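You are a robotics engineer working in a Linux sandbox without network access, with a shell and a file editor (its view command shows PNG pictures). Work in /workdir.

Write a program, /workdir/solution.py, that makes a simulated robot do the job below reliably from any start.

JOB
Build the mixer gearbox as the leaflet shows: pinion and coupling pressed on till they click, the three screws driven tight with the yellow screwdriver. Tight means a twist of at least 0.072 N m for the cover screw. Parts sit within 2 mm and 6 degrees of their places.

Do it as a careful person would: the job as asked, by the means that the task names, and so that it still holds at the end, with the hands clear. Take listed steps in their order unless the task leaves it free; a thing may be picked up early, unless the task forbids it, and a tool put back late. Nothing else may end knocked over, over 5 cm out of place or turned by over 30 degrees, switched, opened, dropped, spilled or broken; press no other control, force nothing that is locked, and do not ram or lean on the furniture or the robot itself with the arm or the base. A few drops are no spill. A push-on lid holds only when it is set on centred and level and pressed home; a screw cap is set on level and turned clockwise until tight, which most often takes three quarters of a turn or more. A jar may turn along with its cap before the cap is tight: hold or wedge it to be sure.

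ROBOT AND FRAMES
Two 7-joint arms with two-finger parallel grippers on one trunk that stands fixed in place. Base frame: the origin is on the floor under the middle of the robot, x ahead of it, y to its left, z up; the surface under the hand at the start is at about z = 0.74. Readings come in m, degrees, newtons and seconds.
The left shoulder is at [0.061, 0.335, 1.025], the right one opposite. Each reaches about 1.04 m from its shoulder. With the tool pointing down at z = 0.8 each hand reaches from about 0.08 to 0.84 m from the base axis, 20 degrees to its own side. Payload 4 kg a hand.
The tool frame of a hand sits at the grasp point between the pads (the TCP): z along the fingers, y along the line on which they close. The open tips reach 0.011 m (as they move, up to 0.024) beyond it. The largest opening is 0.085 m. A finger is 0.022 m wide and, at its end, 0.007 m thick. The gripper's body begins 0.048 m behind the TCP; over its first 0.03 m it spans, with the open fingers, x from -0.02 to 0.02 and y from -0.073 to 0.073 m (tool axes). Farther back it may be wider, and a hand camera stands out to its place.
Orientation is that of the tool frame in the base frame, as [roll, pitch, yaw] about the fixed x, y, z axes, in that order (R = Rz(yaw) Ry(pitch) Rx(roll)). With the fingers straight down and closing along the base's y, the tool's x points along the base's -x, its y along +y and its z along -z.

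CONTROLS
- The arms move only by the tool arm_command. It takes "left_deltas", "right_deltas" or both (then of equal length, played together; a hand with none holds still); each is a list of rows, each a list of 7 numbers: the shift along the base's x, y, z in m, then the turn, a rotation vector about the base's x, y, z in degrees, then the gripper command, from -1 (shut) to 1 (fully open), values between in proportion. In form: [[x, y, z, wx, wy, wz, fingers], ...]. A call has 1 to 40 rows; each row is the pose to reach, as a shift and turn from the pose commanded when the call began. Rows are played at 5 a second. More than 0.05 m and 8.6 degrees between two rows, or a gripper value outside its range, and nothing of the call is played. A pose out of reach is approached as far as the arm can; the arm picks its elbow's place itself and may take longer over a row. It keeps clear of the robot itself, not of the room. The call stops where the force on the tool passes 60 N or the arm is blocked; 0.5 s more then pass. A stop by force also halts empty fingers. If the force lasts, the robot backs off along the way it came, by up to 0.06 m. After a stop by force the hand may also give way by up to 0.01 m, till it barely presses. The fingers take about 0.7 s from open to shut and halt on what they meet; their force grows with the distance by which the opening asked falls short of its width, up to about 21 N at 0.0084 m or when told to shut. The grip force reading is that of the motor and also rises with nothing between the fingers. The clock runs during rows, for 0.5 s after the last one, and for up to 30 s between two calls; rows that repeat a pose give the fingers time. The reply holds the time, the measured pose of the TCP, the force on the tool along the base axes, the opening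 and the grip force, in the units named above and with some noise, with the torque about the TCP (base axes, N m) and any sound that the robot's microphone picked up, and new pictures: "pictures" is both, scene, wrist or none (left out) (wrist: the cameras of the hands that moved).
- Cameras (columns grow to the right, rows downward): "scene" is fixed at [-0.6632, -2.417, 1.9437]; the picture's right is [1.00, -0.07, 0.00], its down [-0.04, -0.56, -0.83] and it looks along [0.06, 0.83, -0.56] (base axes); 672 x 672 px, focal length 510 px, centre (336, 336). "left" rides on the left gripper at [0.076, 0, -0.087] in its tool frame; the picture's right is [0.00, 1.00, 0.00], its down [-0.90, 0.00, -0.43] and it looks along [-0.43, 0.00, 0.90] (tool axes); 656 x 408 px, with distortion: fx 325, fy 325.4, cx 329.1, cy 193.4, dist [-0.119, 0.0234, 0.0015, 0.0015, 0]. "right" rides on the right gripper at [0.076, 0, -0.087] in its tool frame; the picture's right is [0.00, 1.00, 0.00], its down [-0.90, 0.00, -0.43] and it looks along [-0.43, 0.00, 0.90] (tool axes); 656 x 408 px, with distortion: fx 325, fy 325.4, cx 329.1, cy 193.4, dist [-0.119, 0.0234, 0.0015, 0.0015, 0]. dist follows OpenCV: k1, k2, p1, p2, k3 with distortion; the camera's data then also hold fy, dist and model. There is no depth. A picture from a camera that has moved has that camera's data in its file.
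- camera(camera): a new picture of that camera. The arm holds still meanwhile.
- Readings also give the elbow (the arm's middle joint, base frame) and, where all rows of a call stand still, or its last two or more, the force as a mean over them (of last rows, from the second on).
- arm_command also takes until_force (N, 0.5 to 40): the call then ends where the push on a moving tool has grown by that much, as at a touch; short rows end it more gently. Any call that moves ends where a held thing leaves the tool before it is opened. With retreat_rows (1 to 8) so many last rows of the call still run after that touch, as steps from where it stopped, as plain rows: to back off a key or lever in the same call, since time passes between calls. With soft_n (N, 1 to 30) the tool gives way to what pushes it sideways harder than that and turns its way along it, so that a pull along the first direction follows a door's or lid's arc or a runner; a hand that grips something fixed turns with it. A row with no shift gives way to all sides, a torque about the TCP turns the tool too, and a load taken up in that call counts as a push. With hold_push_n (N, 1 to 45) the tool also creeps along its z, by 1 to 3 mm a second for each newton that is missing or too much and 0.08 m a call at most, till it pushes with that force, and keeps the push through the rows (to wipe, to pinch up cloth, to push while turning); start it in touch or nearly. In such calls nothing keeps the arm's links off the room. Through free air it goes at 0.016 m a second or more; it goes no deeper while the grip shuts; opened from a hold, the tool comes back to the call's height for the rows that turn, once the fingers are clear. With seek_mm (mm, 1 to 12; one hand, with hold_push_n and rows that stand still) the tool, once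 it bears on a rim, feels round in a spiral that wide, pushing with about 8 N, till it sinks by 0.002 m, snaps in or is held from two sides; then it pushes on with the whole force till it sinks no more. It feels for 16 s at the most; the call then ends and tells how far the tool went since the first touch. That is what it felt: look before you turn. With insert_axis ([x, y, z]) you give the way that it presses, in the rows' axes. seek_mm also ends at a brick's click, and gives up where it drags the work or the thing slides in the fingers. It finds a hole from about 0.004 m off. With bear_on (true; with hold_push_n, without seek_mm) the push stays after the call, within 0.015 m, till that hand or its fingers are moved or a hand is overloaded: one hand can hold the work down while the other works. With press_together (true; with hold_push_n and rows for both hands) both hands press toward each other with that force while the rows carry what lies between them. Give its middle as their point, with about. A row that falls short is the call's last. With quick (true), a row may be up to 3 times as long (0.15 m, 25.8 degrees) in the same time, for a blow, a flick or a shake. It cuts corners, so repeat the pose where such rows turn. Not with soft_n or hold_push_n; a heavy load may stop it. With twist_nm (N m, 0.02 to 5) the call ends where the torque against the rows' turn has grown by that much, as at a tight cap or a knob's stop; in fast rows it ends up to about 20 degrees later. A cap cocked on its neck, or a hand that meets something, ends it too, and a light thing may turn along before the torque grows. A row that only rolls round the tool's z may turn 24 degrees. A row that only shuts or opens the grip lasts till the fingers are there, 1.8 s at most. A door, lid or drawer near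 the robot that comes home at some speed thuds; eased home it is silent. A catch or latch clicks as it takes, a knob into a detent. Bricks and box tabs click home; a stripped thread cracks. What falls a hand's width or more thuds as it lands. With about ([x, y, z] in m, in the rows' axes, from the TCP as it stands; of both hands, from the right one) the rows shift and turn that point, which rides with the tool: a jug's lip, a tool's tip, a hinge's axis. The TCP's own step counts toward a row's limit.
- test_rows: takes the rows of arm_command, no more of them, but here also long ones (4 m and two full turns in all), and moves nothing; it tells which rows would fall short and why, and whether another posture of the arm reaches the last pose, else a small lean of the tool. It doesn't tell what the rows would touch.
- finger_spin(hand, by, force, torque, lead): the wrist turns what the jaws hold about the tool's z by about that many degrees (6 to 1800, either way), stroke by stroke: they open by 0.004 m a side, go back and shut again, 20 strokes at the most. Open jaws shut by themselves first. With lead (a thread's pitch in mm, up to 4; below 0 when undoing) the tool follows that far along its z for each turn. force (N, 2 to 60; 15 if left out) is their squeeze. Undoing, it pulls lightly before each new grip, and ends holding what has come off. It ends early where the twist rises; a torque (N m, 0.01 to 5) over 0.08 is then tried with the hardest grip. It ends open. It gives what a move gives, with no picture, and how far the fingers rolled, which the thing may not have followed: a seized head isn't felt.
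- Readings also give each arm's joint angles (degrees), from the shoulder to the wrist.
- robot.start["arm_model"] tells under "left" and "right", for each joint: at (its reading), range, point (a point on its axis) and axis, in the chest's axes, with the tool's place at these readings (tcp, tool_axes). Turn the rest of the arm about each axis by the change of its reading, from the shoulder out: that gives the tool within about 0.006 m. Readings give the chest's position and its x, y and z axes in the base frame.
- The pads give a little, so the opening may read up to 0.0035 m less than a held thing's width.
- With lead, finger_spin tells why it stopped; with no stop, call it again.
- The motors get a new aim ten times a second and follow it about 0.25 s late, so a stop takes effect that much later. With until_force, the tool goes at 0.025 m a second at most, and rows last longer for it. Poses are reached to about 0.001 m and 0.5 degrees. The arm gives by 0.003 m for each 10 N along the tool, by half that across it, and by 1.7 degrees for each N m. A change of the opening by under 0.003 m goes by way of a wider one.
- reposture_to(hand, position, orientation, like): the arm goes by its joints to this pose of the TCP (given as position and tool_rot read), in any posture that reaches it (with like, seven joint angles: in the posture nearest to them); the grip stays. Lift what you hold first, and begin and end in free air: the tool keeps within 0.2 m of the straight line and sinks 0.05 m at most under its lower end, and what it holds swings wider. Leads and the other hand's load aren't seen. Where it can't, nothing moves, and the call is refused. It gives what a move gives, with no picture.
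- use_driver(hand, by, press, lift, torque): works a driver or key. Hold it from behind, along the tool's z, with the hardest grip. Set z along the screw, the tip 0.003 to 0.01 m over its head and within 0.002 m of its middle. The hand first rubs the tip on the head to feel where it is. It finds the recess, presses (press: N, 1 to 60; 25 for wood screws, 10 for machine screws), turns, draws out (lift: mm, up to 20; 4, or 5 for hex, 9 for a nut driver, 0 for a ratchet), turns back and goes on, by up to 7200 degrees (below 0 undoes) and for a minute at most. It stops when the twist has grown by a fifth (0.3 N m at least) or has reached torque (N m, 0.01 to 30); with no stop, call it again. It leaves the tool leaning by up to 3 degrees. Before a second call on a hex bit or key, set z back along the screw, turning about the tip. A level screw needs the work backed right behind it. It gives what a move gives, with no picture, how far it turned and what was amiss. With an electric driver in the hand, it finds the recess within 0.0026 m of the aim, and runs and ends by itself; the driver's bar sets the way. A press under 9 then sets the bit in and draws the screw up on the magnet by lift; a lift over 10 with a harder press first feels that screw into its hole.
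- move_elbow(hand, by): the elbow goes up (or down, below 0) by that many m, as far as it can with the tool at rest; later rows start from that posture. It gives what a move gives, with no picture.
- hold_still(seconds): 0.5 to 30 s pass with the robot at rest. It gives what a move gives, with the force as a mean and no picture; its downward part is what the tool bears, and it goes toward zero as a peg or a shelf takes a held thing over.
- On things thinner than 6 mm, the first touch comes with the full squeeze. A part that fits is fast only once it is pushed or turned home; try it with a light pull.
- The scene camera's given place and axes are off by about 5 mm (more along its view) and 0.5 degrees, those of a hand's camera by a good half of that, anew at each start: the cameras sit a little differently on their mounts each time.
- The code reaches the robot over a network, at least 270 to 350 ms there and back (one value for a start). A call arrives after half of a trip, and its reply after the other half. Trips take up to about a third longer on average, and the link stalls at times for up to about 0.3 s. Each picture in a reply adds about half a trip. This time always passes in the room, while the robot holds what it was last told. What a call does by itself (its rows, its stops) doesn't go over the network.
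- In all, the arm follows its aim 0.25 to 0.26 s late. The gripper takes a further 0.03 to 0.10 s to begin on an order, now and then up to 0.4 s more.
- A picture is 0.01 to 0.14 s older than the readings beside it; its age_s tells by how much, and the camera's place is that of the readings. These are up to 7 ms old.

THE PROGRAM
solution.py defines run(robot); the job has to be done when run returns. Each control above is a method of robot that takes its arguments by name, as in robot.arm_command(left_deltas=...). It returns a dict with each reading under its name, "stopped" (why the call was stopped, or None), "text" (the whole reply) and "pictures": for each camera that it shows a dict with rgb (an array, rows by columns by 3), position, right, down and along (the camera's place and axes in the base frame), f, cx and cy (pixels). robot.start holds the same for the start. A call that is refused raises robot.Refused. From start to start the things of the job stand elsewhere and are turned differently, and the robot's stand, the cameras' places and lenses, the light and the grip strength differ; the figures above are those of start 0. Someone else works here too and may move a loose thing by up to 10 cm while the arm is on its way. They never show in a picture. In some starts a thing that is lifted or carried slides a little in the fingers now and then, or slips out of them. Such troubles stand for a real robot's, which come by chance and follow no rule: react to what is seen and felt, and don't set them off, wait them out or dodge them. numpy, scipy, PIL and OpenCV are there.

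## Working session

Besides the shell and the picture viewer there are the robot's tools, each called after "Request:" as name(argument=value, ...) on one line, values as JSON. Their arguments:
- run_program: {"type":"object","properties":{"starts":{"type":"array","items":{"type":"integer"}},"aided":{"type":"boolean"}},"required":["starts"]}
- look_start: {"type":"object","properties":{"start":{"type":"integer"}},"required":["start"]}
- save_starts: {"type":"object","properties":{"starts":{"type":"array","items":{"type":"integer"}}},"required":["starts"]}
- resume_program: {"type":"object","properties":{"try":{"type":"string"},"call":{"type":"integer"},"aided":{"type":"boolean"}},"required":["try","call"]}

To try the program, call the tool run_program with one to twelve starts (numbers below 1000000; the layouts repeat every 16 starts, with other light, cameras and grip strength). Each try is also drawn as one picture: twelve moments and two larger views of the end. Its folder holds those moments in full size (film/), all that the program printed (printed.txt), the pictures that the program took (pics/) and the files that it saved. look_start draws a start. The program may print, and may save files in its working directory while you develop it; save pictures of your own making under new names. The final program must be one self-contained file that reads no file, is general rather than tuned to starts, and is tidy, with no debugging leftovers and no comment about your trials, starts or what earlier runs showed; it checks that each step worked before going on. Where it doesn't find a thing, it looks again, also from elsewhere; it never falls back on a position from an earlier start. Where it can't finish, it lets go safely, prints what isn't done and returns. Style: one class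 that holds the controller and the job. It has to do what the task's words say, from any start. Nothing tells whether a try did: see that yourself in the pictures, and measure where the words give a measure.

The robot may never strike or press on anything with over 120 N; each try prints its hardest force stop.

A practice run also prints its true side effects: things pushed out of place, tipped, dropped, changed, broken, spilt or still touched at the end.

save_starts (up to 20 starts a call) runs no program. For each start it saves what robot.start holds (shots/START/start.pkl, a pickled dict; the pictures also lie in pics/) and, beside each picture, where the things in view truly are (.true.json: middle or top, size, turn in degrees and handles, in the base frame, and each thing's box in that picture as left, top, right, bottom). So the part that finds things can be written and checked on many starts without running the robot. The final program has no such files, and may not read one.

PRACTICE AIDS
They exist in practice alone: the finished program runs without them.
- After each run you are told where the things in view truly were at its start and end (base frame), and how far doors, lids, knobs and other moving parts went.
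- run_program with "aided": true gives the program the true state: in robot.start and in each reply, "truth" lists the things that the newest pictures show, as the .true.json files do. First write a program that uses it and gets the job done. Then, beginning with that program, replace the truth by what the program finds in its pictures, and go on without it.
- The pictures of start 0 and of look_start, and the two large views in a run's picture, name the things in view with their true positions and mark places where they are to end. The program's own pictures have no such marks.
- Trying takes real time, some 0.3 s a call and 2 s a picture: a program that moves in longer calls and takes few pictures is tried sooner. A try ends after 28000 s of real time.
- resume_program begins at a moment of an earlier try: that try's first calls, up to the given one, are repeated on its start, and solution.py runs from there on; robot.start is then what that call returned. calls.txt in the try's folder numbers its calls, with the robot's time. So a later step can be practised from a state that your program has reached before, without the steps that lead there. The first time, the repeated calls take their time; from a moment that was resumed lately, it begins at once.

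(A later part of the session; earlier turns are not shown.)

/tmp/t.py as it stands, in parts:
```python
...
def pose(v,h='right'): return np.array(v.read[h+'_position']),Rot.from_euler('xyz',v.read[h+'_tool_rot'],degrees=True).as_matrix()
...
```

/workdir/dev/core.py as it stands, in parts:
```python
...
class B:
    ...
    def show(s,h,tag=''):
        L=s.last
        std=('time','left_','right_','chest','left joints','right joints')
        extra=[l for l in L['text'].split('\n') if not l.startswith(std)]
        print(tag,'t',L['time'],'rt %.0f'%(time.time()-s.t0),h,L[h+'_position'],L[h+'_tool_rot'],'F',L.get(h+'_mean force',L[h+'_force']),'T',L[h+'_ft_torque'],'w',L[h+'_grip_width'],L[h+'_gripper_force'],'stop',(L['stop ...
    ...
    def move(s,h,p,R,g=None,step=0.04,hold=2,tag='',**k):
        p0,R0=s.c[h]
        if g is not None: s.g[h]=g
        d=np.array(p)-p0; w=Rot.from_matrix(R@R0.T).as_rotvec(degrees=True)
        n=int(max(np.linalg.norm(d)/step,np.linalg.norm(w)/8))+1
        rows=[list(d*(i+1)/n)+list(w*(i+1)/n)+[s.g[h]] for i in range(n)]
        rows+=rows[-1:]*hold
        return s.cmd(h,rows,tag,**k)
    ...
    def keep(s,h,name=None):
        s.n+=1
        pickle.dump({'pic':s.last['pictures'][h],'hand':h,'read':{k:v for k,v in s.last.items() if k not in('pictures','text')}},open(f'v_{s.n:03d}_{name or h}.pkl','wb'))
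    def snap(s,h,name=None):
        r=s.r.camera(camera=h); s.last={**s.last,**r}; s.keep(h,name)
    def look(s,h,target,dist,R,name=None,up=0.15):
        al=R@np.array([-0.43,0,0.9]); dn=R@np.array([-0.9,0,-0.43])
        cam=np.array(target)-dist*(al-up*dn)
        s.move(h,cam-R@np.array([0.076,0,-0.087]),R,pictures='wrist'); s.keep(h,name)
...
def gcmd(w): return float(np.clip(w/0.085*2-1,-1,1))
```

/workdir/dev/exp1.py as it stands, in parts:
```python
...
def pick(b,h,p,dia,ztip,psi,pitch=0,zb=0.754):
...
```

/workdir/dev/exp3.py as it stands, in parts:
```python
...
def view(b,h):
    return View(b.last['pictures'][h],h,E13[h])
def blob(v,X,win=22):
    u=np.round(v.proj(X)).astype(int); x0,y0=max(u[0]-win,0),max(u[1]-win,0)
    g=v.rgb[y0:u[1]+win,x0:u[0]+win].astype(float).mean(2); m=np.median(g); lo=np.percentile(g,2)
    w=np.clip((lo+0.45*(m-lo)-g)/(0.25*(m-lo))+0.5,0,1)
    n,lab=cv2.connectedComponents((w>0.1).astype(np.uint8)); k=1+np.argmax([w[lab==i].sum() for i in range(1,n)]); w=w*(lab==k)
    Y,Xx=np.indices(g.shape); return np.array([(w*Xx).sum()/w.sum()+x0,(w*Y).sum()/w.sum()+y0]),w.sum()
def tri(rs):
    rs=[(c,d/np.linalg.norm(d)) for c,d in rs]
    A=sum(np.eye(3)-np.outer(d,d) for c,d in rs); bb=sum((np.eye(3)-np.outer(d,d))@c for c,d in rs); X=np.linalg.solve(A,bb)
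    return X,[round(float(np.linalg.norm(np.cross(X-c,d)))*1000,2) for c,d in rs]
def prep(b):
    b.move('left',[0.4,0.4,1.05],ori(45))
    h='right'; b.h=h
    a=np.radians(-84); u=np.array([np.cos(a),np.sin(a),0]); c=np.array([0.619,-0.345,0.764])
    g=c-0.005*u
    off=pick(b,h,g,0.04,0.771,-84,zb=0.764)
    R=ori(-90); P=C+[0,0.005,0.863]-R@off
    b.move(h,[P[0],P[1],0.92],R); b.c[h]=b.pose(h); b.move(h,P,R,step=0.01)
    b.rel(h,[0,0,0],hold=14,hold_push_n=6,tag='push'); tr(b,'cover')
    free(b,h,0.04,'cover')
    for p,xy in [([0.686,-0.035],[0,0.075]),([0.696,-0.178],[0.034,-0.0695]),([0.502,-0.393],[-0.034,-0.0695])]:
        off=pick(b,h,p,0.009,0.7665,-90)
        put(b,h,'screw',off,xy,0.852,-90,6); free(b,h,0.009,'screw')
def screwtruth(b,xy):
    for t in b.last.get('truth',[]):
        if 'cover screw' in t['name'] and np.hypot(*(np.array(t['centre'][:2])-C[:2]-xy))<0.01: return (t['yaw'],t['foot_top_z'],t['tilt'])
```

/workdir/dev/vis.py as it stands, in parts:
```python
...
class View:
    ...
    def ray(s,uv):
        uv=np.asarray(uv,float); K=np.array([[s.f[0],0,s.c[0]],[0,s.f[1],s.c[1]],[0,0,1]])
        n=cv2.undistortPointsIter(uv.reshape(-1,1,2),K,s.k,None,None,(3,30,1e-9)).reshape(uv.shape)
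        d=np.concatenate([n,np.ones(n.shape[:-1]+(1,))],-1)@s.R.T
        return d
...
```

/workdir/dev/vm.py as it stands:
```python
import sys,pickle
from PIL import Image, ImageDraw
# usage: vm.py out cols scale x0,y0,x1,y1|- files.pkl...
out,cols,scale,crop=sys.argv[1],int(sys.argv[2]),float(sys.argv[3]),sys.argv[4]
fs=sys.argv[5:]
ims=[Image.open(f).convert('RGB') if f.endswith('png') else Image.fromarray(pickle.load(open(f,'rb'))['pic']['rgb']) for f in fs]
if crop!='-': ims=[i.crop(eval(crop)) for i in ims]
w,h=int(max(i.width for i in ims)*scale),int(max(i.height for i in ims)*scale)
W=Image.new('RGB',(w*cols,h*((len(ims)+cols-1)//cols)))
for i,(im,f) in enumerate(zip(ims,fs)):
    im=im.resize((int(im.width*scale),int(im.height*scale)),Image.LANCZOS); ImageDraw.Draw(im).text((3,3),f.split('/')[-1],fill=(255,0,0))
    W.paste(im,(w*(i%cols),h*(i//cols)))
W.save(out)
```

View /workdir/runs/013_start13/film.png

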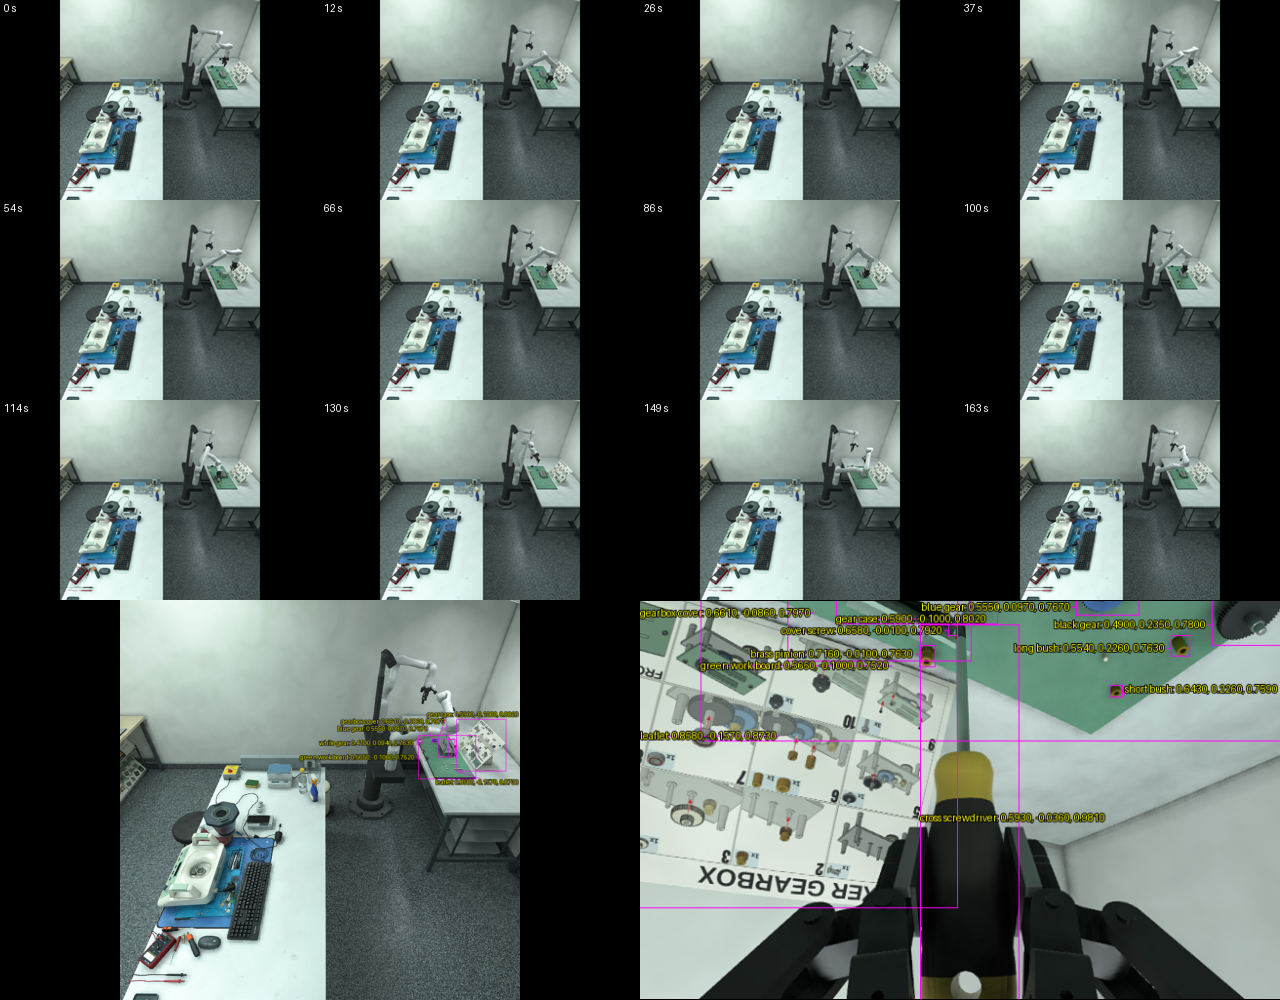

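```bash
cd /workdir; sed -n 1,34p runs/013_start13/printed.txt | cut -c1-250; sed -n 84,93p runs/013_start13/printed.txt | cut -c1-250;  python dev/vm.py pics/a.png 3 0.8 - runs/013_start13/v_00[1-3]*.pkl runs/013_start13/v_009*.pkl runs/013_start13/v_01[0-1]*.pkl
```

```text
 t 2.8 rt 1 left [0.4005, 0.3992, 1.0508] [179.9, 0.1, -135.0] F [-0.27, 0.5, -0.67] T [0.01, -0.04, 0.03] w 0.085 0.0 stop  []
 t 5.8 rt 3 right [0.6178, -0.3408, 1.0381] [-179.8, -0.2, 96.1] F [-1.1, 0.6, 0.0] T [-0.01, -0.01, -0.01] w 0.0525 0.1 stop  []
 t 8.3 rt 4 right [0.6209, -0.3405, 0.8263] [180.0, -0.1, 96.2] F [0.23, 0.08, -0.44] T [-0.02, 0.02, 0.02] w 0.0525 0.1 stop  []
 t 10.4 rt 5 right [0.6159, -0.3379, 0.7901] [-180.0, -0.1, 95.7] F [0.06, 0.23, 0.22] T [0.01, -0.02, -0.02] w 0.0519 0.1 stop  []
close t 12.2 rt 7 right [0.6154, -0.3379, 0.7906] [179.9, -0.1, 95.6] F [0.18, -0.09, 0.12] T [-0.06, 0.03, 0.04] w 0.0389 21.8 stop  []
off [-0.00246396  0.          0.02660068]
 t 14.1 rt 9 right [0.6152, -0.3417, 0.9178] [-180.0, -0.1, 95.6] F [0.9, -0.5, -1.8] T [0.01, -0.03, 0.06] w 0.0389 22.0 stop  []
 t 16.8 rt 11 right [0.5859, -0.0907, 0.9179] [-180.0, 0.1, 89.8] F [0.02, 0.91, -1.92] T [-0.02, -0.02, 0.0] w 0.0389 21.9 stop  []
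 t 18.6 rt 12 right [0.5906, -0.0931, 0.8898] [-180.0, 0.1, 89.8] F [0.33, 0.22, -2.08] T [0.01, -0.01, -0.01] w 0.0389 21.9 stop  []
push t 22.5 rt 17 right [0.5906, -0.0928, 0.8739] [179.9, 0.0, 89.8] F [-1.02, -0.08, 1.99] T [0.01, -0.05, 0.11] w 0.0389 22.3 stop  []
    TRUTH gearbox cover [0.001 0.    0.855] -90.0 0 [0.847, 0.863]
    TRUTH cover screw [ 0.106 -0.078  0.763] -41.0 0 [0.754, 0.772]
    TRUTH cover screw [0.096 0.065 0.763] 57.0 0 [0.754, 0.772]
    TRUTH cover screw [-0.088 -0.293  0.763] 146.0 0 [0.754, 0.772]
open t 25.4 rt 22 right [0.5907, -0.0928, 0.874] [-180.0, 0.0, 89.8] F [0.03, 0.06, -0.06] T [0.03, -0.02, -0.04] w 0.0484 0.0 stop  []
 t 27.2 rt 23 right [0.5884, -0.0942, 0.9271] [-180.0, 0.0, 89.8] F [0.6, 0.1, 0.1] T [-0.01, 0.01, -0.01] w 0.0484 0.1 stop  []
    TRUTH gearbox cover [0.001 0.    0.855] -90.0 0 [0.847, 0.863]
    TRUTH cover screw [ 0.106 -0.078  0.763] -41.0 0 [0.754, 0.772]
    TRUTH cover screw [0.096 0.065 0.763] 57.0 0 [0.754, 0.772]
    TRUTH cover screw [-0.088 -0.293  0.763] 146.0 0 [0.754, 0.772]
 t 29.6 rt 25 right [0.686, -0.0328, 0.928] [-179.9, -0.1, 90.2] F [-0.1, -0.5, -0.1] T [-0.02, 0.0, 0.02] w 0.0202 0.1 stop  []
 t 31.5 rt 26 right [0.6852, -0.0336, 0.8192] [180.0, -0.1, 90.2] F [0.18, -0.21, -0.74] T [-0.03, 0.0, -0.01] w 0.0202 0.0 stop  []
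 t 33.3 rt 28 right [0.6871, -0.037, 0.7891] [-179.8, -0.1, 90.2] F [0.89, 0.47, 0.82] T [0.01, 0.1, 0.05] w 0.0202 0.0 stop  []
close t 35.0 rt 30 right [0.6871, -0.0367, 0.7896] [-179.7, -0.1, 89.8] F [0.19, 0.32, 1.65] T [-0.01, 0.04, -0.01] w 0.0092 21.7 stop  []
off [0.00163401 0.         0.03560821]
 t 37.0 rt 32 right [0.6882, -0.0359, 0.9188] [-179.8, -0.1, 89.8] F [0.4, -0.1, -0.8] T [-0.03, 0.01, 0.02] w 0.0092 21.2 stop  []
 t 38.6 rt 34 right [0.5919, -0.0286, 0.9179] [180.0, -0.1, 89.8] F [0.2, -0.1, 0.2] T [0.04, -0.02, 0.01] w 0.0092 22.3 stop  []
 t 40.1 rt 35 right [0.5915, -0.029, 0.8984] [-179.8, -0.1, 89.8] F [0.34, 0.0, -0.72] T [-0.01, 0.0, 0.0] w 0.0092 21.8 stop  []
 t 41.5 rt 36 right [0.5892, -0.0269, 0.889] [179.8, 0.4, 90.3] F [-0.08, 0.09, -0.24] T [-0.01, 0.0, 0.0] w 0.0092 21.8 stop  []
   err [-0.68295969 -0.51398301  1.38146853]
seek t 46.3 rt 43 right [0.5897, -0.0257, 0.8765] [179.8, 0.4, 90.3] F [-0.24, -0.9, 4.06] T [-0.07, -0.01, 0.03] w 0.0086 21.7 stop stopped in row 5 (right hand): it sank and bears again, or i ['the right tool went since the first touch: [0.0, 0.000
   at [-1.82959686e-01  6.86016992e-01  8.40881469e+02]
    TRUTH cover screw [ 0.106 -0.078  0.763] -41.0 0 [0.754, 0.772]
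    TRUTH cover screw [0.    0.075 0.851] 58.0 0 [0.842, 0.86]
    TRUTH cover screw [0.068 0.09  0.792] 70.0 65 [0.783, 0.802]
    TRUTH cover screw [-0.033 -0.069  0.851] 151.0 0 [0.842, 0.86]
    TRUTH cross screwdriver [-0.13  -0.265  0.769] -90.0 0 [0.754, 0.785]
 t 107.0 rt 106 right [0.4998, -0.301, 0.9491] [-180.0, -0.1, 39.8] F [-0.7, 0.3, 0.3] T [0.01, -0.01, 0.0] w 0.0167 0.1 stop  [] q [-3.0, 23.7, -9.2, 95.7, 4.2, 60.9, 32.3] el [0.2283, -0.3438, 1.4082]
 t 111.7 rt 108 right [0.4595, -0.3097, 0.8723] [-180.0, -49.9, -90.0] F [-0.48, 0.17, -0.08] T [-0.02, -0.03, 0.01] w 0.0548 0.0 stop  [] q [65.5, 55.7, 55.2, 101.8, 4.5, 58.3, -111.5] el [0.2106, -0.0122, 1.2547]
 t 113.3 rt 110 right [0.462, -0.3114, 0.8042] [-180.0, -49.9, -89.9] F [0.55, -0.12, -0.76] T [-0.01, 0.01, 0.02] w 0.0548 0.2 stop  [] q [63.2, 63.3, 51.2, 101.9, 0.6, 52.2, -114.0] el [0.2381, 0.0008, 1.2074]
 t 116.1 rt 112 right [0.458, -0.3099, 0.7752] [-180.0, -49.9, -89.9] F [-0.1, -0.1, 0.7] T [0.0, -0.01, -0.01] w 0.0548 0.3 stop stopped in row 8 (right hand): the force on the tool changed [] q [62.9, 66.5, 49.5, 102.0, -1.1, 49.9, -115.3] el [0.24
close t 117.9 rt 114 right [0.4574, -0.309, 0.7773] [-180.0, -49.9, -89.9] F [-1.02, 1.55, 4.8] T [0.02, 0.04, -0.06] w 0.0323 21.5 stop  [] q [63.1, 66.2, 49.6, 102.0, -1.1, 50.1, -115.3] el [0.2416, 0.0134, 1.188]
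tip guess [0.08613259 0.         0.13338276]
 t 120.6 rt 118 right [0.4569, -0.308, 1.0262] [-180.0, -49.9, -90.0] F [-0.4, 1.0, -1.6] T [0.02, -0.04, 0.01] w 0.0323 21.4 stop  [] q [70.6, 41.4, 64.1, 93.9, 12.7, 75.8, -104.2] el [0.1611, -0.0651, 1.3355]
```

View /workdir/pics/a.png

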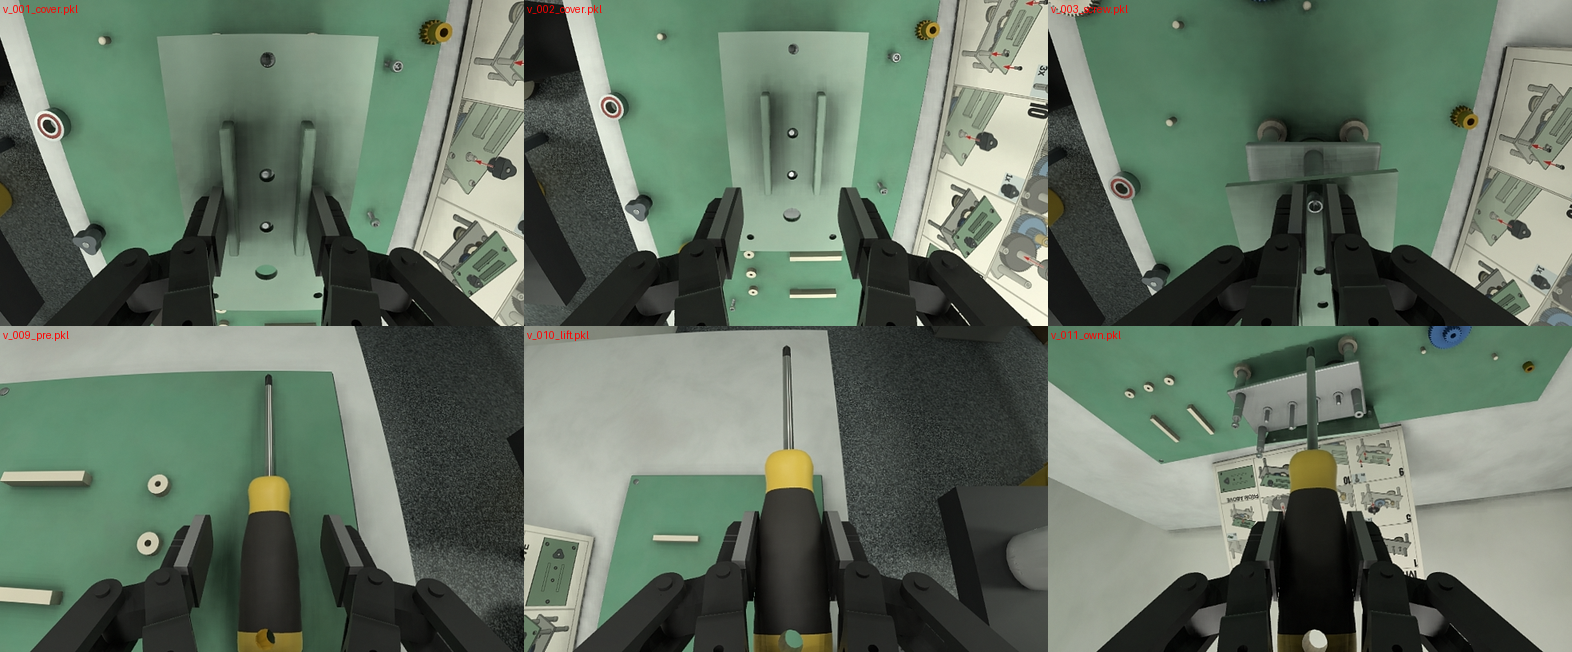

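```bash
cd /workdir; sed -n 35,83p runs/013_start13/printed.txt | cut -c1-220;  python dev/vm.py pics/a.png 3 0.8 - runs/013_start13/v_00[3-8]*.pkl
```

```text
    TRUTH cover screw [-0.088 -0.293  0.763] 146.0 0 [0.754, 0.772]
    TRUTH cross screwdriver [-0.13  -0.265  0.769] -90.0 0 [0.754, 0.785]
open t 48.3 rt 47 right [0.5899, -0.0256, 0.8769] [179.8, 0.4, 90.3] F [0.06, 0.01, 0.47] T [-0.03, 0.0, 0.03] w 0.0164 0.1 stop  []
 t 50.2 rt 49 right [0.5881, -0.026, 0.9306] [179.7, 0.3, 90.3] F [0.3, 0.2, 0.4] T [-0.01, 0.04, -0.01] w 0.0164 0.2 stop  []
    TRUTH cover screw [ 0.106 -0.078  0.763] -41.0 0 [0.754, 0.772]
    TRUTH cover screw [0.    0.075 0.851] 58.0 0 [0.842, 0.86]
    TRUTH cover screw [-0.088 -0.293  0.763] 146.0 0 [0.754, 0.772]
    TRUTH cross screwdriver [-0.13  -0.265  0.769] -90.0 0 [0.754, 0.785]
 t 53.5 rt 51 right [0.6971, -0.1753, 0.9338] [180.0, 0.0, 90.1] F [-0.2, 0.5, 0.6] T [0.0, -0.01, -0.04] w 0.0212 0.1 stop  []
 t 56.1 rt 53 right [0.6971, -0.1778, 0.8227] [179.9, 0.0, 90.0] F [0.06, 0.04, -0.23] T [-0.01, 0.01, 0.02] w 0.0212 0.1 stop  []
 t 58.2 rt 55 right [0.6952, -0.1787, 0.7894] [180.0, 0.0, 90.1] F [1.06, -0.16, -0.04] T [0.03, -0.01, -0.01] w 0.0212 0.1 stop  []
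close t 60.1 rt 57 right [0.6952, -0.1787, 0.7897] [180.0, 0.0, 90.1] F [-0.02, -0.03, 0.04] T [-0.02, -0.01, 0.01] w 0.0089 21.7 stop  []
off [0.0006986 0.        0.0357   ]
 t 62.0 rt 60 right [0.6943, -0.1778, 0.9181] [180.0, -0.1, 90.1] F [0.4, 0.4, -0.4] T [-0.01, 0.02, 0.03] w 0.0089 21.8 stop  []
 t 63.4 rt 61 right [0.6242, -0.1702, 0.9158] [180.0, 0.0, 90.0] F [-0.3, -0.7, 0.2] T [-0.05, 0.0, 0.05] w 0.0089 21.8 stop  []
 t 64.8 rt 62 right [0.6242, -0.171, 0.8958] [180.0, 0.0, 90.1] F [0.35, 0.49, -0.19] T [0.01, -0.01, -0.01] w 0.0089 21.8 stop  []
 t 66.3 rt 63 right [0.6244, -0.1695, 0.8909] [180.0, 0.0, 90.1] F [0.12, 0.01, -0.44] T [0.02, -0.06, 0.0] w 0.0089 21.8 stop  []
   err [0.39878071 0.69860161 3.2       ]
seek t 71.0 rt 71 right [0.6232, -0.1694, 0.8771] [179.7, 0.0, 90.0] F [0.02, -0.03, 3.84] T [0.03, -0.02, 0.01] w 0.0089 21.9 stop stopped in row 5 (right hand): it sank and bears again, or i ['the right tool went since
   at [-6.13076091e-01  7.98602671e-01  8.41400489e+02]
    TRUTH cover screw [ 0.033 -0.069  0.851] -41.0 0 [0.842, 0.86]
    TRUTH cover screw [0.068 0.09  0.792] 69.0 64 [0.783, 0.802]
    TRUTH cover screw [-0.088 -0.293  0.763] 146.0 0 [0.754, 0.772]
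    TRUTH cross screwdriver [-0.13  -0.265  0.769] -90.0 0 [0.754, 0.785]
open t 73.0 rt 74 right [0.6232, -0.1694, 0.8771] [179.7, -0.1, 90.0] F [-0.05, -0.3, 0.14] T [0.01, 0.0, -0.02] w 0.0167 0.0 stop  []
 t 74.8 rt 75 right [0.6237, -0.1691, 0.9312] [179.6, -0.1, 90.0] F [-0.4, 0.1, -0.2] T [-0.02, -0.02, 0.02] w 0.0167 0.1 stop  []
    TRUTH cover screw [ 0.033 -0.069  0.851] -42.0 0 [0.842, 0.86]
    TRUTH cover screw [0.068 0.09  0.792] 69.0 64 [0.783, 0.802]
    TRUTH cover screw [-0.088 -0.293  0.763] 146.0 0 [0.754, 0.772]
    TRUTH cross screwdriver [-0.13  -0.265  0.769] -90.0 0 [0.754, 0.785]
 t 77.7 rt 77 right [0.5025, -0.392, 0.9292] [179.9, -0.2, 90.1] F [0.7, -0.6, 0.5] T [-0.02, 0.0, 0.01] w 0.021 0.1 stop  []
 t 79.6 rt 78 right [0.502, -0.3905, 0.8209] [-179.9, -0.1, 90.0] F [0.33, -0.06, -0.29] T [0.0, 0.01, -0.01] w 0.021 0.0 stop  []
 t 81.7 rt 79 right [0.5025, -0.395, 0.7905] [180.0, -0.1, 90.0] F [0.16, 0.27, -0.25] T [0.0, 0.0, -0.03] w 0.021 0.1 stop  []
close t 83.5 rt 81 right [0.5025, -0.395, 0.7905] [180.0, -0.1, 90.0] F [0.08, 0.1, 0.28] T [0.0, 0.01, -0.01] w 0.0093 21.6 stop  []
off [0.00193629 0.         0.03650344]
 t 85.6 rt 83 right [0.5018, -0.3943, 0.9214] [180.0, -0.1, 90.0] F [0.1, -0.8, -0.2] T [0.0, 0.0, 0.0] w 0.0093 22.0 stop  []
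 t 87.6 rt 85 right [0.5561, -0.1751, 0.9206] [180.0, 0.1, 90.0] F [0.0, -0.1, -0.5] T [0.03, 0.01, 0.01] w 0.0093 22.1 stop  []
 t 89.1 rt 86 right [0.5559, -0.1741, 0.9002] [-179.9, -0.1, 90.0] F [0.33, 0.04, -0.35] T [0.04, -0.01, -0.01] w 0.0093 21.9 stop  []
 t 90.8 rt 87 right [0.5569, -0.1719, 0.8911] [-179.9, -0.1, 90.0] F [0.05, -0.02, -0.32] T [0.01, 0.0, 0.01] w 0.0093 21.6 stop  []
   err [ 0.83628952 -0.4000001   2.6000556 ]
seek t 100.3 rt 100 right [0.5566, -0.1695, 0.875] [-179.9, 0.3, 90.1] F [-0.48, -0.31, 4.96] T [-0.02, 0.0, -0.04] w 0.0089 21.4 stop stopped in row 5 (right hand): it sank and bears again, or i ['the right tool went si
   at [5.33243782e-01 1.74502170e+00 8.38486983e+02]
    TRUTH cover screw [ 0.035 -0.069  0.851] -41.0 0 [0.842, 0.86]
    TRUTH cover screw [0.068 0.09  0.792] 70.0 65 [0.783, 0.802]
    TRUTH cover screw [-0.033 -0.069  0.851] 151.0 0 [0.842, 0.86]
    TRUTH cross screwdriver [-0.13  -0.265  0.769] -90.0 0 [0.754, 0.785]
open t 102.3 rt 103 right [0.5566, -0.1695, 0.875] [-179.9, 0.3, 90.1] F [0.13, -0.25, -0.04] T [-0.02, 0.0, -0.02] w 0.0167 0.0 stop  []
 t 104.2 rt 104 right [0.5558, -0.1689, 0.9296] [-180.0, 0.3, 90.2] F [-0.4, 0.1, -0.3] T [0.01, -0.02, 0.01] w 0.0167 0.1 stop  []
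    TRUTH cover screw [ 0.035 -0.069  0.851] -41.0 0 [0.842, 0.86]
```

View /workdir/pics/a.png

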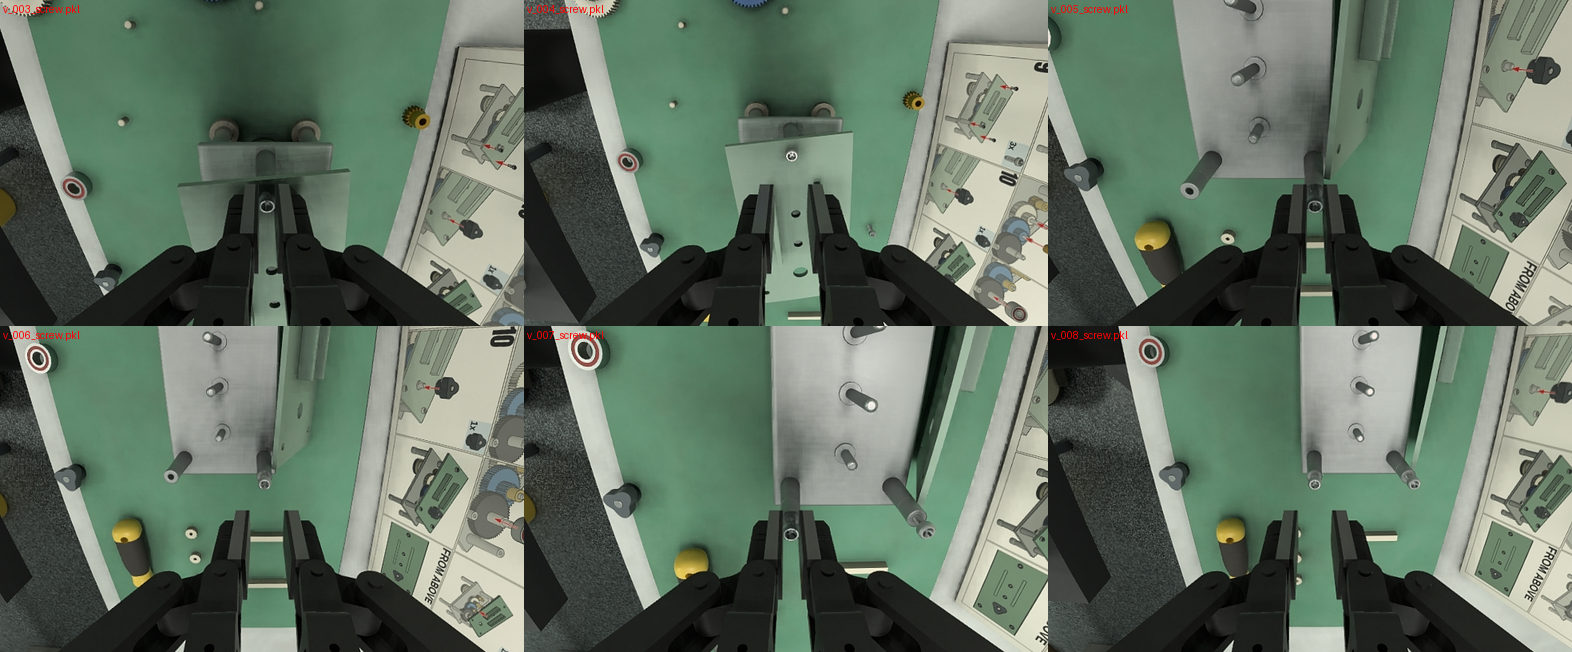

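```bash
cd /workdir
python - <<'E'
s=open('dev/exp3.py').read()
s=s.replace("off=pick(b,h,p,0.009,0.7665,-90)\n        put(b,h,'screw',off,xy,0.852,-90,6)","off=pick(b,h,p,0.009,0.7665,-180)\n        put(b,h,'screw',off,xy,0.852,-180,6)")
s+='''
def handover2(b):
    R=ori(-270); s=0.085; t=np.radians(3.8); a0=np.array([0,-np.cos(t),-np.sin(t)])
    butt=np.array([0.46,-0.365+0.102,0.7727]); P=butt+a0*s; P[2]=0.7815
    h='right'
    b.move(h,[0.5,-0.3,0.95],ori(-140),hold=0); b.move(h,P+[0,0,0.1],R,g=gcmd(0.05)); b.move(h,P+[0,0,0.02],R); b.c[h]=b.pose(h); b.move(h,P,R,step=0.005)
    b.rel(h,[0,0,0],g=-1,hold=2,tag='close')
    p1,R1=b.pose(h); ob=R1.T@(butt-p1); ob[1]=0; oa=R1.T@a0
    b.rel(h,[0,0,0.2],n=8,hold=1)
    Rr=ori(-270,-43); b.move(h,[0.40,-0.08,1.0],Rr)
    p1,R1=b.pose(h); B_=p1+R1@ob; Rl=ori(90,43.2); ax=Rl[:,2]; print(R1@oa,ax)
    b.joints=True
    b.move('left',B_-0.06*ax+[0,0.05,0.05],Rl,g=gcmd(0.06)); b.move('left',B_-0.04*ax,Rl,pictures='wrist'); b.keep('left','butt'); b.c['left']=b.pose('left')
    b.move('left',B_+0.04*ax,Rl,step=0.008,until_force=6,tag='in')
    b.rel('left',[0,0,0],g=-1,hold=2,tag='close')
    p2,R2=b.pose('left'); ot=R2.T@(B_+0.204*(R1@oa)-p2); print('tip',ot)
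    b.rel(h,[0,0,0],g=gcmd(0.06),hold=2,tag='open')
    b.rel(h,-Rr[:,2]*0.08,n=4); b.move(h,[0.45,-0.35,1.05],ori(-270))
    return ot
def measure(b,ot,T=np.array([0.47,-0.1,0.80])):
    rs=[]; h='left'; ax=ot/np.linalg.norm(ot)
    b.move(h,[0.45,0.0,1.08],ori(135))
    for i,psi in enumerate((180,270)):
        R=ori(psi); b.move(h,T-R@ot,R,pictures='wrist'); b.keep(h,'own'); p,R1=b.pose(h)
        if i==0: b.look('right',T,0.25,ori(-270,-35),'tip',up=0)
        else: b.snap('right','tip')
        v=view(b,'right'); u,a=blob(v,p+R1@(ot-0.0075*ax)); print(u,a); rs.append((R1.T@(v.p-p),R1.T@v.ray(u)))
    X,e=tri(rs); ot2=X+0.0075*ax; print('TIP',ot,ot2,e)
    b.move('right',[0.45,-0.45,1.05],ori(-200))
    b.move(h,[0.47,-0.05,1.08],ori(180))
    return ot2
'''
open('dev/exp3.py','w').write(s)
E
cat > solution.py <<'E'
import sys; sys.path.insert(0,'/workdir/dev')
from exp3 import *
def run(robot):
    b=B(robot)
    prep(b)
    ot=measure(b,handover2(b)); h='left'
    Ra=Rot.align_vectors([[0,0,1]],[ot/np.linalg.norm(ot)])[0].as_matrix()
    for xy,lean in [([0,0.075],0),([-0.034,-0.0695],7),([0.034,-0.0695],12)]:
        T=C+[xy[0],xy[1],0.865]; r=T-[0.061,0.335,0]; r[2]=0
        R=rot(np.cross(r,[0,0,1]),lean)@ori(140); P=T-R@ot
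        b.move(h,P+[-0.02,0.02,0.015],R); b.move(h,P+[0,0,0.008],R); b.c[h]=b.pose(h); b.move(h,P,R,step=0.005)
        p,R1=b.pose(h); b.snap(h,'over'); print('ERR',(p+R1@ot-T)*1000,screwtruth(b,xy))
        for k in range(5):
            b.last=robot.use_driver(hand=h,by=3600,press=10,lift=4,torque=0.12); b.show(h,'DRIVE'); 
            p,R1=b.pose(h); st=b.last['stopped']; b.snap(h,'after'); e=(p+R1@ot-T)*1000; print('tip at',e,screwtruth(b,xy))
            if st or np.hypot(e[0],e[1])>5: break
        b.c[h]=b.pose(h); b.rel(h,[-0.005,0.005,0.02],n=3)
E
```

```text
(no output)
```

Request:
run_program(starts=[13], aided=true)

```text
start 13: the program ran to its end; ended at 527 s after 100 calls; force stops 0; side effects: gear driver is still touched; picture: runs/014_start13/film.png
truly, at the start (base frame, m): white gear middle [0.41, 0.094, 0.763], turned 37.0 degrees; blue gear middle [0.555, 0.097, 0.767], turned -95.0 degrees; black gear middle [0.49, 0.235, 0.78], turned 20.0 degrees; long bush middle [0.554, 0.226, 0.763], turned -113.0 degrees; short bush middle [0.643, 0.226, 0.759], turned 170.0 degrees; ball bearing middle [0.405, -0.08, 0.759], turned 117.0 degrees; gearbox cover middle [0.619, -0.345, 0.772], turned -84.0 degrees; brass pinion middle [0.716, -0.01, 0.763], turned -41.0 degrees; cover screw middle [0.696, -0.178, 0.763], turned -41.0 degrees; cover screw middle [0.686, -0.035, 0.763], turned 57.0 degrees; cover screw middle [0.502, -0.393, 0.763], turned 146.0 degrees; drive coupling middle [0.409, -0.203, 0.764], turned 40.0 degrees; gear case middle [0.59, -0.1, 0.802], turned -90.0 degrees; cross screwdriver middle [0.46, -0.365, 0.769], turned -90.0 degrees; green work board middle [0.565, -0.1, 0.752], turned -90.0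 degrees; leaflet middle [0.858, -0.157, 0.873], turned -87.0 degrees
truly, at the end (base frame, m): white gear middle [0.41, 0.094, 0.763], turned 37.0 degrees; blue gear middle [0.555, 0.097, 0.767], turned -95.0 degrees; black gear middle [0.49, 0.235, 0.78], turned 20.0 degrees; ball bearing middle [0.405, -0.08, 0.759], turned 117.0 degrees; gearbox cover middle [0.59, -0.094, 0.859], turned -91.0 degrees; brass pinion middle [0.716, -0.01, 0.763], turned -41.0 degrees; cover screw middle [0.72, -0.154, 0.757], turned 64.0 degrees; cover screw middle [0.59, -0.021, 0.846], turned 37.0 degrees; cover screw middle [0.55, -0.138, 0.861], turned 175.0 degrees; drive coupling middle [0.409, -0.203, 0.764], turned 40.0 degrees; cross screwdriver middle [0.6, -0.148, 0.969], turned -54.0 degrees; gear case middle [0.589, -0.098, 0.806], turned -91.0 degrees; green work board middle [0.565, -0.1, 0.752], turned -90.0 degrees; leaflet middle [0.858, -0.157, 0.873], turned -87.0 degrees
, 34.7, -6.5, 96.5, 23.4] el [0.317, 0.1517, 1.3065]
 t 367.6 rt 400 left [0.5214, -0.1344, 1.0449] [179.1, -7.2, -40.5] F [-0.01, -0.28, -0.66] T [-0.01, 0.05, 0.0] w 0.0316 22.0 stop  [] q [47.9, 46.0, 9.7, 37.7, -7.7, 89.5, -1.5] el [0.2678, 0.1089, 1.3134]
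 t 369.2 rt 402 left [0.542, -0.153, 1.0376] [179.1, -7.1, -40.5] F [0.15, -0.42, -0.81] T [0.01, -0.01, 0.0] w 0.0316 22.0 stop  [] q [46.8, 53.0, 9.6, 24.7, -8.4, 95.4, -2.2] el [0.2972, 0.0863, 1.2779]
 t 370.9 rt 403 left [0.5402, -0.1575, 1.0292] [179.5, -6.9, -39.6] F [-0.28, -0.04, -1.12] T [0.02, -0.01, 0.01] w 0.0316 22.2 stop  [] q [47.4, 53.6, 9.8, 25.0, -8.2, 94.8, -3.5] el [0.2932, 0.0856, 1.2739]
ERR [-0.74218703 -1.91933348 -0.30340749] (126.0, [0.846, 0.862], 74)
DRIVE t 437.8 rt 499 left [0.542, -0.1529, 1.0119] [-175.9, 3.2, 175.0] F [0.7, 0.1, -4.3] T [0.09, -0.08, 0.01] w 0.0316 21.5 stop  ['turned: 301.0'] q [45.0, 55.2, 2.7, 24.7, -3.4, 95.1, 141.1] el [0.3061, 0.0885, 1.2636]
tip at [ -6.42760198   3.71948258 -18.20181014] None
 t 439.9 rt 504 left [0.5361, -0.1481, 1.0338] [-175.7, 3.1, 175.0] F [0.2, -0.4, -0.9] T [0.0, 0.02, 0.0] w 0.0316 21.3 stop  [] q [40.6, 55.2, -21.3, 22.6, 17.0, 98.3, 136.1] el [0.3251, 0.1095, 1.2666]
 t 445.0 rt 508 left [0.5774, -0.127, 1.0429] [179.9, -12.0, -40.2] F [-0.05, 0.14, -0.49] T [0.0, 0.02, 0.02] w 0.0316 21.9 stop  [] q [41.0, 48.5, -1.5, 34.0, 1.4, 85.6, -1.6] el [0.301, 0.128, 1.3051]
 t 446.6 rt 509 left [0.596, -0.1476, 1.0362] [179.9, -12.0, -40.3] F [0.23, -0.04, -0.21] T [0.02, -0.03, 0.01] w 0.0316 22.2 stop  [] q [41.5, 56.3, -1.1, 18.8, 1.2, 92.9, -1.6] el [0.3278, 0.0999, 1.2574]
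 t 448.2 rt 510 left [0.5991, -0.1459, 1.0263] [179.2, -11.9, -39.6] F [-0.01, -0.26, -1.15] T [0.01, 0.0, 0.0] w 0.0316 22.0 stop  [] q [40.9, 56.0, -1.4, 21.4, 0.8, 90.8, -1.8] el [0.3283, 0.107, 1.2606]
ERR [ 0.59039307 -0.07638345 -0.78493261] (-22.0, [0.845, 0.862], 75)
DRIVE t 525.0 rt 629 left [0.5979, -0.1447, 1.0084] [-172.3, 6.2, 177.1] F [0.4, -1.2, -3.7] T [0.0, 0.01, -0.02] w 0.0316 21.6 stop it turns freely and follows no thread ['heard: thud', 'turned: 469.0', 'stopped: it turns freely and follows no thread'] q [40.8, 58.4, 3.2, 19.0, -5.2, 93.0, 143.2] el [0.3324, 0.0997, 1.2457]
tip at [-10.08447782   1.43125352 -19.93787494] None
 t 527.0 rt 634 left [0.5935, -0.1395, 1.0287] [-172.2, 6.3, 177.1] F [0.7, 0.3, -0.6] T [0.01, 0.0, 0.02] w 0.0316 21.8 stop  [] q [38.0, 58.4, -16.8, 16.5, 12.9, 95.9, 140.0] el [0.3451, 0.1175, 1.2465]
```

```bash
cd /workdir; sed -n '/^tip \[/,$p' runs/014_start13/printed.txt | cut -c1-330 | head -36;  python dev/vm.py pics/a.png 3 0.8 - runs/014_start13/v_009*.pkl runs/014_start13/v_01*.pkl runs/014_start13/v_020*.pkl
```

```text
tip [-0.00036047 -0.00053615  0.16489599]
open t 165.4 rt 170 right [0.3974, -0.0809, 0.9971] [-179.5, 42.6, -89.8] F [-0.31, -0.08, -0.07] T [0.01, 0.03, 0.0] w 0.06 0.1 stop  [] q [14.8, 13.9, 10.0, 117.7, -55.4, 58.8, -60.5] el [0.158, -0.3081, 1.4314]
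 t 167.1 rt 171 right [0.399, -0.1349, 1.057] [-179.9, 42.6, -89.8] F [-0.5, -1.7, 0.7] T [0.0, -0.04, 0.02] w 0.06 0.1 stop  [] q [9.4, 8.9, 13.9, 111.0, -47.5, 72.2, -65.2] el [0.1274, -0.322, 1.4408]
 t 169.6 rt 173 right [0.4499, -0.3488, 1.0481] [-179.8, -0.1, -89.9] F [0.25, -0.99, -0.29] T [0.0, -0.03, -0.01] w 0.06 0.0 stop  [] q [12.4, 11.6, 19.0, 93.6, -3.8, 75.3, -82.7] el [0.148, -0.3154, 1.4364]
 t 172.6 rt 175 left [0.4494, 0.0019, 1.0783] [179.9, -0.1, -45.1] F [0.26, 0.03, -0.21] T [-0.01, 0.0, 0.01] w 0.0326 21.1 stop  [] q [46.5, 27.5, 11.7, 64.6, -5.5, 88.3, 9.2] el [0.1988, 0.193, 1.3987]
 t 175.1 rt 177 left [0.469, -0.1006, 0.9627] [-179.9, -0.1, 0.0] F [0.24, -0.35, -0.99] T [0.03, 0.01, -0.03] w 0.0326 21.9 stop  [] q [55.2, 43.2, 19.4, 59.0, -13.2, 79.7, -38.3] el [0.2279, 0.0932, 1.3296]
 t 177.7 rt 180 right [0.4678, -0.2045, 0.8939] [-179.8, 34.7, -89.7] F [0.49, 0.41, -0.23] T [-0.02, 0.0, -0.02] w 0.06 0.0 stop  [] q [-2.3, 29.8, 7.0, 110.5, -47.2, 56.5, -48.5] el [0.2695, -0.3426, 1.3876]
[328.53509878 204.70343629] 127.73639575971731
 t 181.6 rt 183 left [0.4692, -0.0984, 0.9635] [180.0, 0.1, 89.7] F [-0.24, 0.1, -0.7] T [0.01, -0.01, -0.02] w 0.0326 21.9 stop  [] q [63.3, 45.5, 39.1, 60.1, -27.1, 82.4, -119.5] el [0.203, 0.0623, 1.3178]
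[329.8674642  205.70718044] 121.27301587301586
TIP [-0.00036047 -0.00053615  0.16489599] [ 0.00056355 -0.00031984  0.16577526] [0.45, 0.45]
 t 185.6 rt 186 right [0.4497, -0.452, 1.0468] [-179.9, -0.3, -19.9] F [-0.12, -0.66, 0.22] T [0.02, 0.01, -0.02] w 0.06 0.1 stop  [] q [-10.8, 13.9, 8.8, 90.4, -2.3, 75.6, 0.1] el [0.1599, -0.3549, 1.4312]
 t 189.3 rt 188 left [0.4674, -0.0467, 1.0788] [179.8, -0.1, 0.1] F [0.24, 0.13, -0.55] T [0.03, 0.0, -0.02] w 0.0326 22.2 stop  [] q [52.0, 35.1, 21.2, 52.6, -12.1, 93.9, -35.4] el [0.2146, 0.1425, 1.3649]
 t 191.8 rt 190 left [0.5679, -0.0038, 1.0444] [180.0, 0.1, -40.0] F [0.46, -0.33, -0.88] T [-0.03, 0.01, 0.0] w 0.0326 21.5 stop  [] q [38.2, 44.6, 14.9, 40.5, -10.4, 95.9, 11.5] el [0.2993, 0.1471, 1.3258]
 t 193.3 rt 191 left [0.5883, -0.0251, 1.0369] [180.0, 0.1, -40.0] F [0.17, -0.27, -0.81] T [-0.04, -0.03, 0.02] w 0.0326 21.8 stop  [] q [37.2, 51.2, 14.5, 28.4, -11.4, 101.2, 9.8] el [0.3253, 0.1345, 1.2879]
 t 195.0 rt 192 left [0.5898, -0.025, 1.0317] [180.0, 0.1, -40.0] F [-0.16, -0.39, -0.81] T [0.01, -0.02, -0.01] w 0.0326 22.0 stop  [] q [37.2, 51.3, 14.5, 29.3, -11.4, 100.3, 9.9] el [0.3281, 0.1339, 1.2883]
ERR [0.21564939 0.0687454  0.92400909] (57.0, [0.842, 0.86], 0)
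DRIVE t 256.6 rt 261 left [0.5886, -0.0235, 1.0261] [-180.0, -0.1, -175.9] F [-0.1, 0.2, -0.5] T [-0.02, 0.02, 0.0] w 0.0325 22.1 stop  ['turned: 473.0'] q [30.5, 51.2, -12.6, 31.2, 9.9, 98.3, 138.8] el [0.3434, 0.1714, 1.2887]
tip at [-2.22783155  1.12000335 -4.67402375] (-176.0, [0.84, 0.858], 0)
DRIVE t 305.0 rt 320 left [0.59, -0.0242, 1.0242] [179.6, -0.6, -163.8] F [0.2, 0.3, -0.5] T [0.01, -0.01, 0.0] w 0.0323 21.4 stop  ['turned: 818.0'] q [28.1, 53.3, -24.1, 28.9, 19.1, 100.4, 124.2] el [0.3556, 0.1768, 1.2797]
tip at [-2.44181278  0.96270822 -6.55846201] (104.0, [0.839, 0.857], 0)
DRIVE t 352.7 rt 380 left [0.588, -0.0246, 1.0212] [179.7, -0.4, -151.8] F [0.1, -0.5, -0.5] T [-0.02, -0.01, -0.01] w 0.0316 22.4 stop  ['turned: 728.0'] q [32.3, 51.2, -5.4, 31.5, 4.0, 97.9, 116.7] el [0.3373, 0.1599, 1.2886]
tip at [-3.77562745  0.06990624 -9.56668796] (115.0, [0.837, 0.855], 0)
DRIVE t 363.6 rt 395 left [0.5895, -0.0252, 1.0161] [-180.0, -1.1, -54.5] F [-0.5, -0.4, 1.1] T [0.01, 0.01, -0.03] w 0.0316 21.9 stop the twist has grown ['turned: 78.0', 'stopped: the twist has grown'] q [35.9, 49.1, 8.0, 36.3, -6.5, 93.8, 23.4] el [0.3198, 0.1458, 1.3007]
tip at [  1.93564325  -3.06387152 -14.63389072] (36.0, [0.837, 0.855], 0)
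 t 365.6 rt 399 left [0.585, -0.0199, 1.0368] [179.9, -1.2, -54.6] F [-0.4, -0.2, -0.2] T [-0.02, 0.0, 0.0] w 0.0316 21.3 stop  [] q [35.6, 48.0, 7.9, 34.7, -6.5, 96.5, 23.4] el [0.317, 0.1517, 1.3065]
 t 367.6 rt 400 left [0.5214, -0.1344, 1.0449] [179.1, -7.2, -40.5] F [-0.01, -0.28, -0.66] T [-0.01, 0.05, 0.0] w 0.0316 22.0 stop  [] q [47.9, 46.0, 9.7, 37.7, -7.7, 89.5, -1.5] el [0.2678, 0.1089, 1.3134]
 t 369.2 rt 402 left [0.542, -0.153, 1.0376] [179.1, -7.1, -40.5] F [0.15, -0.42, -0.81] T [0.01, -0.01, 0.0] w 0.0316 22.0 stop  [] q [46.8, 53.0, 9.6, 24.7, -8.4, 95.4, -2.2] el [0.2972, 0.0863, 1.2779]
 t 370.9 rt 403 left [0.5402, -0.1575, 1.0292] [179.5, -6.9, -39.6] F [-0.28, -0.04, -1.12] T [0.02, -0.01, 0.01] w 0.0316 22.2 stop  [] q [47.4, 53.6, 9.8, 25.0, -8.2, 94.8, -3.5] el [0.2932, 0.0856, 1.2739]
ERR [-0.74218703 -1.91933348 -0.30340749] (126.0, [0.846, 0.862], 74)
DRIVE t 437.8 rt 499 left [0.542, -0.1529, 1.0119] [-175.9, 3.2, 175.0] F [0.7, 0.1, -4.3] T [0.09, -0.08, 0.01] w 0.0316 21.5 stop  ['turned: 301.0'] q [45.0, 55.2, 2.7, 24.7, -3.4, 95.1, 141.1] el [0.3061, 0.0885, 1.2636]
tip at [ -6.42760198   3.71948258 -18.20181014] None
 t 439.9 rt 504 left [0.5361, -0.1481, 1.0338] [-175.7, 3.1, 175.0] F [0.2, -0.4, -0.9] T [0.0, 0.02, 0.0] w 0.0316 21.3 stop  [] q [40.6, 55.2, -21.3, 22.6, 17.0, 98.3, 136.1] el [0.3251, 0.1095, 1.2666]
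 t 445.0 rt 508 left [0.5774, -0.127, 1.0429] [179.9, -12.0, -40.2] F [-0.05, 0.14, -0.49] T [0.0, 0.02, 0.02] w 0.0316 21.9 stop  [] q [41.0, 48.5, -1.5, 34.0, 1.4, 85.6, -1.6] el [0.301, 0.128, 1.3051]
 t 446.6 rt 509 left [0.596, -0.1476, 1.0362] [179.9, -12.0, -40.3] F [0.23, -0.04, -0.21] T [0.02, -0.03, 0.01] w 0.0316 22.2 stop  [] q [41.5, 56.3, -1.1, 18.8, 1.2, 92.9, -1.6] el [0.3278, 0.0999, 1.2574]
 t 448.2 rt 510 left [0.5991, -0.1459, 1.0263] [179.2, -11.9, -39.6] F [-0.01, -0.26, -1.15] T [0.01, 0.0, 0.0] w 0.0316 22.0 stop  [] q [40.9, 56.0, -1.4, 21.4, 0.8, 90.8, -1.8] el [0.3283, 0.107, 1.2606]
```

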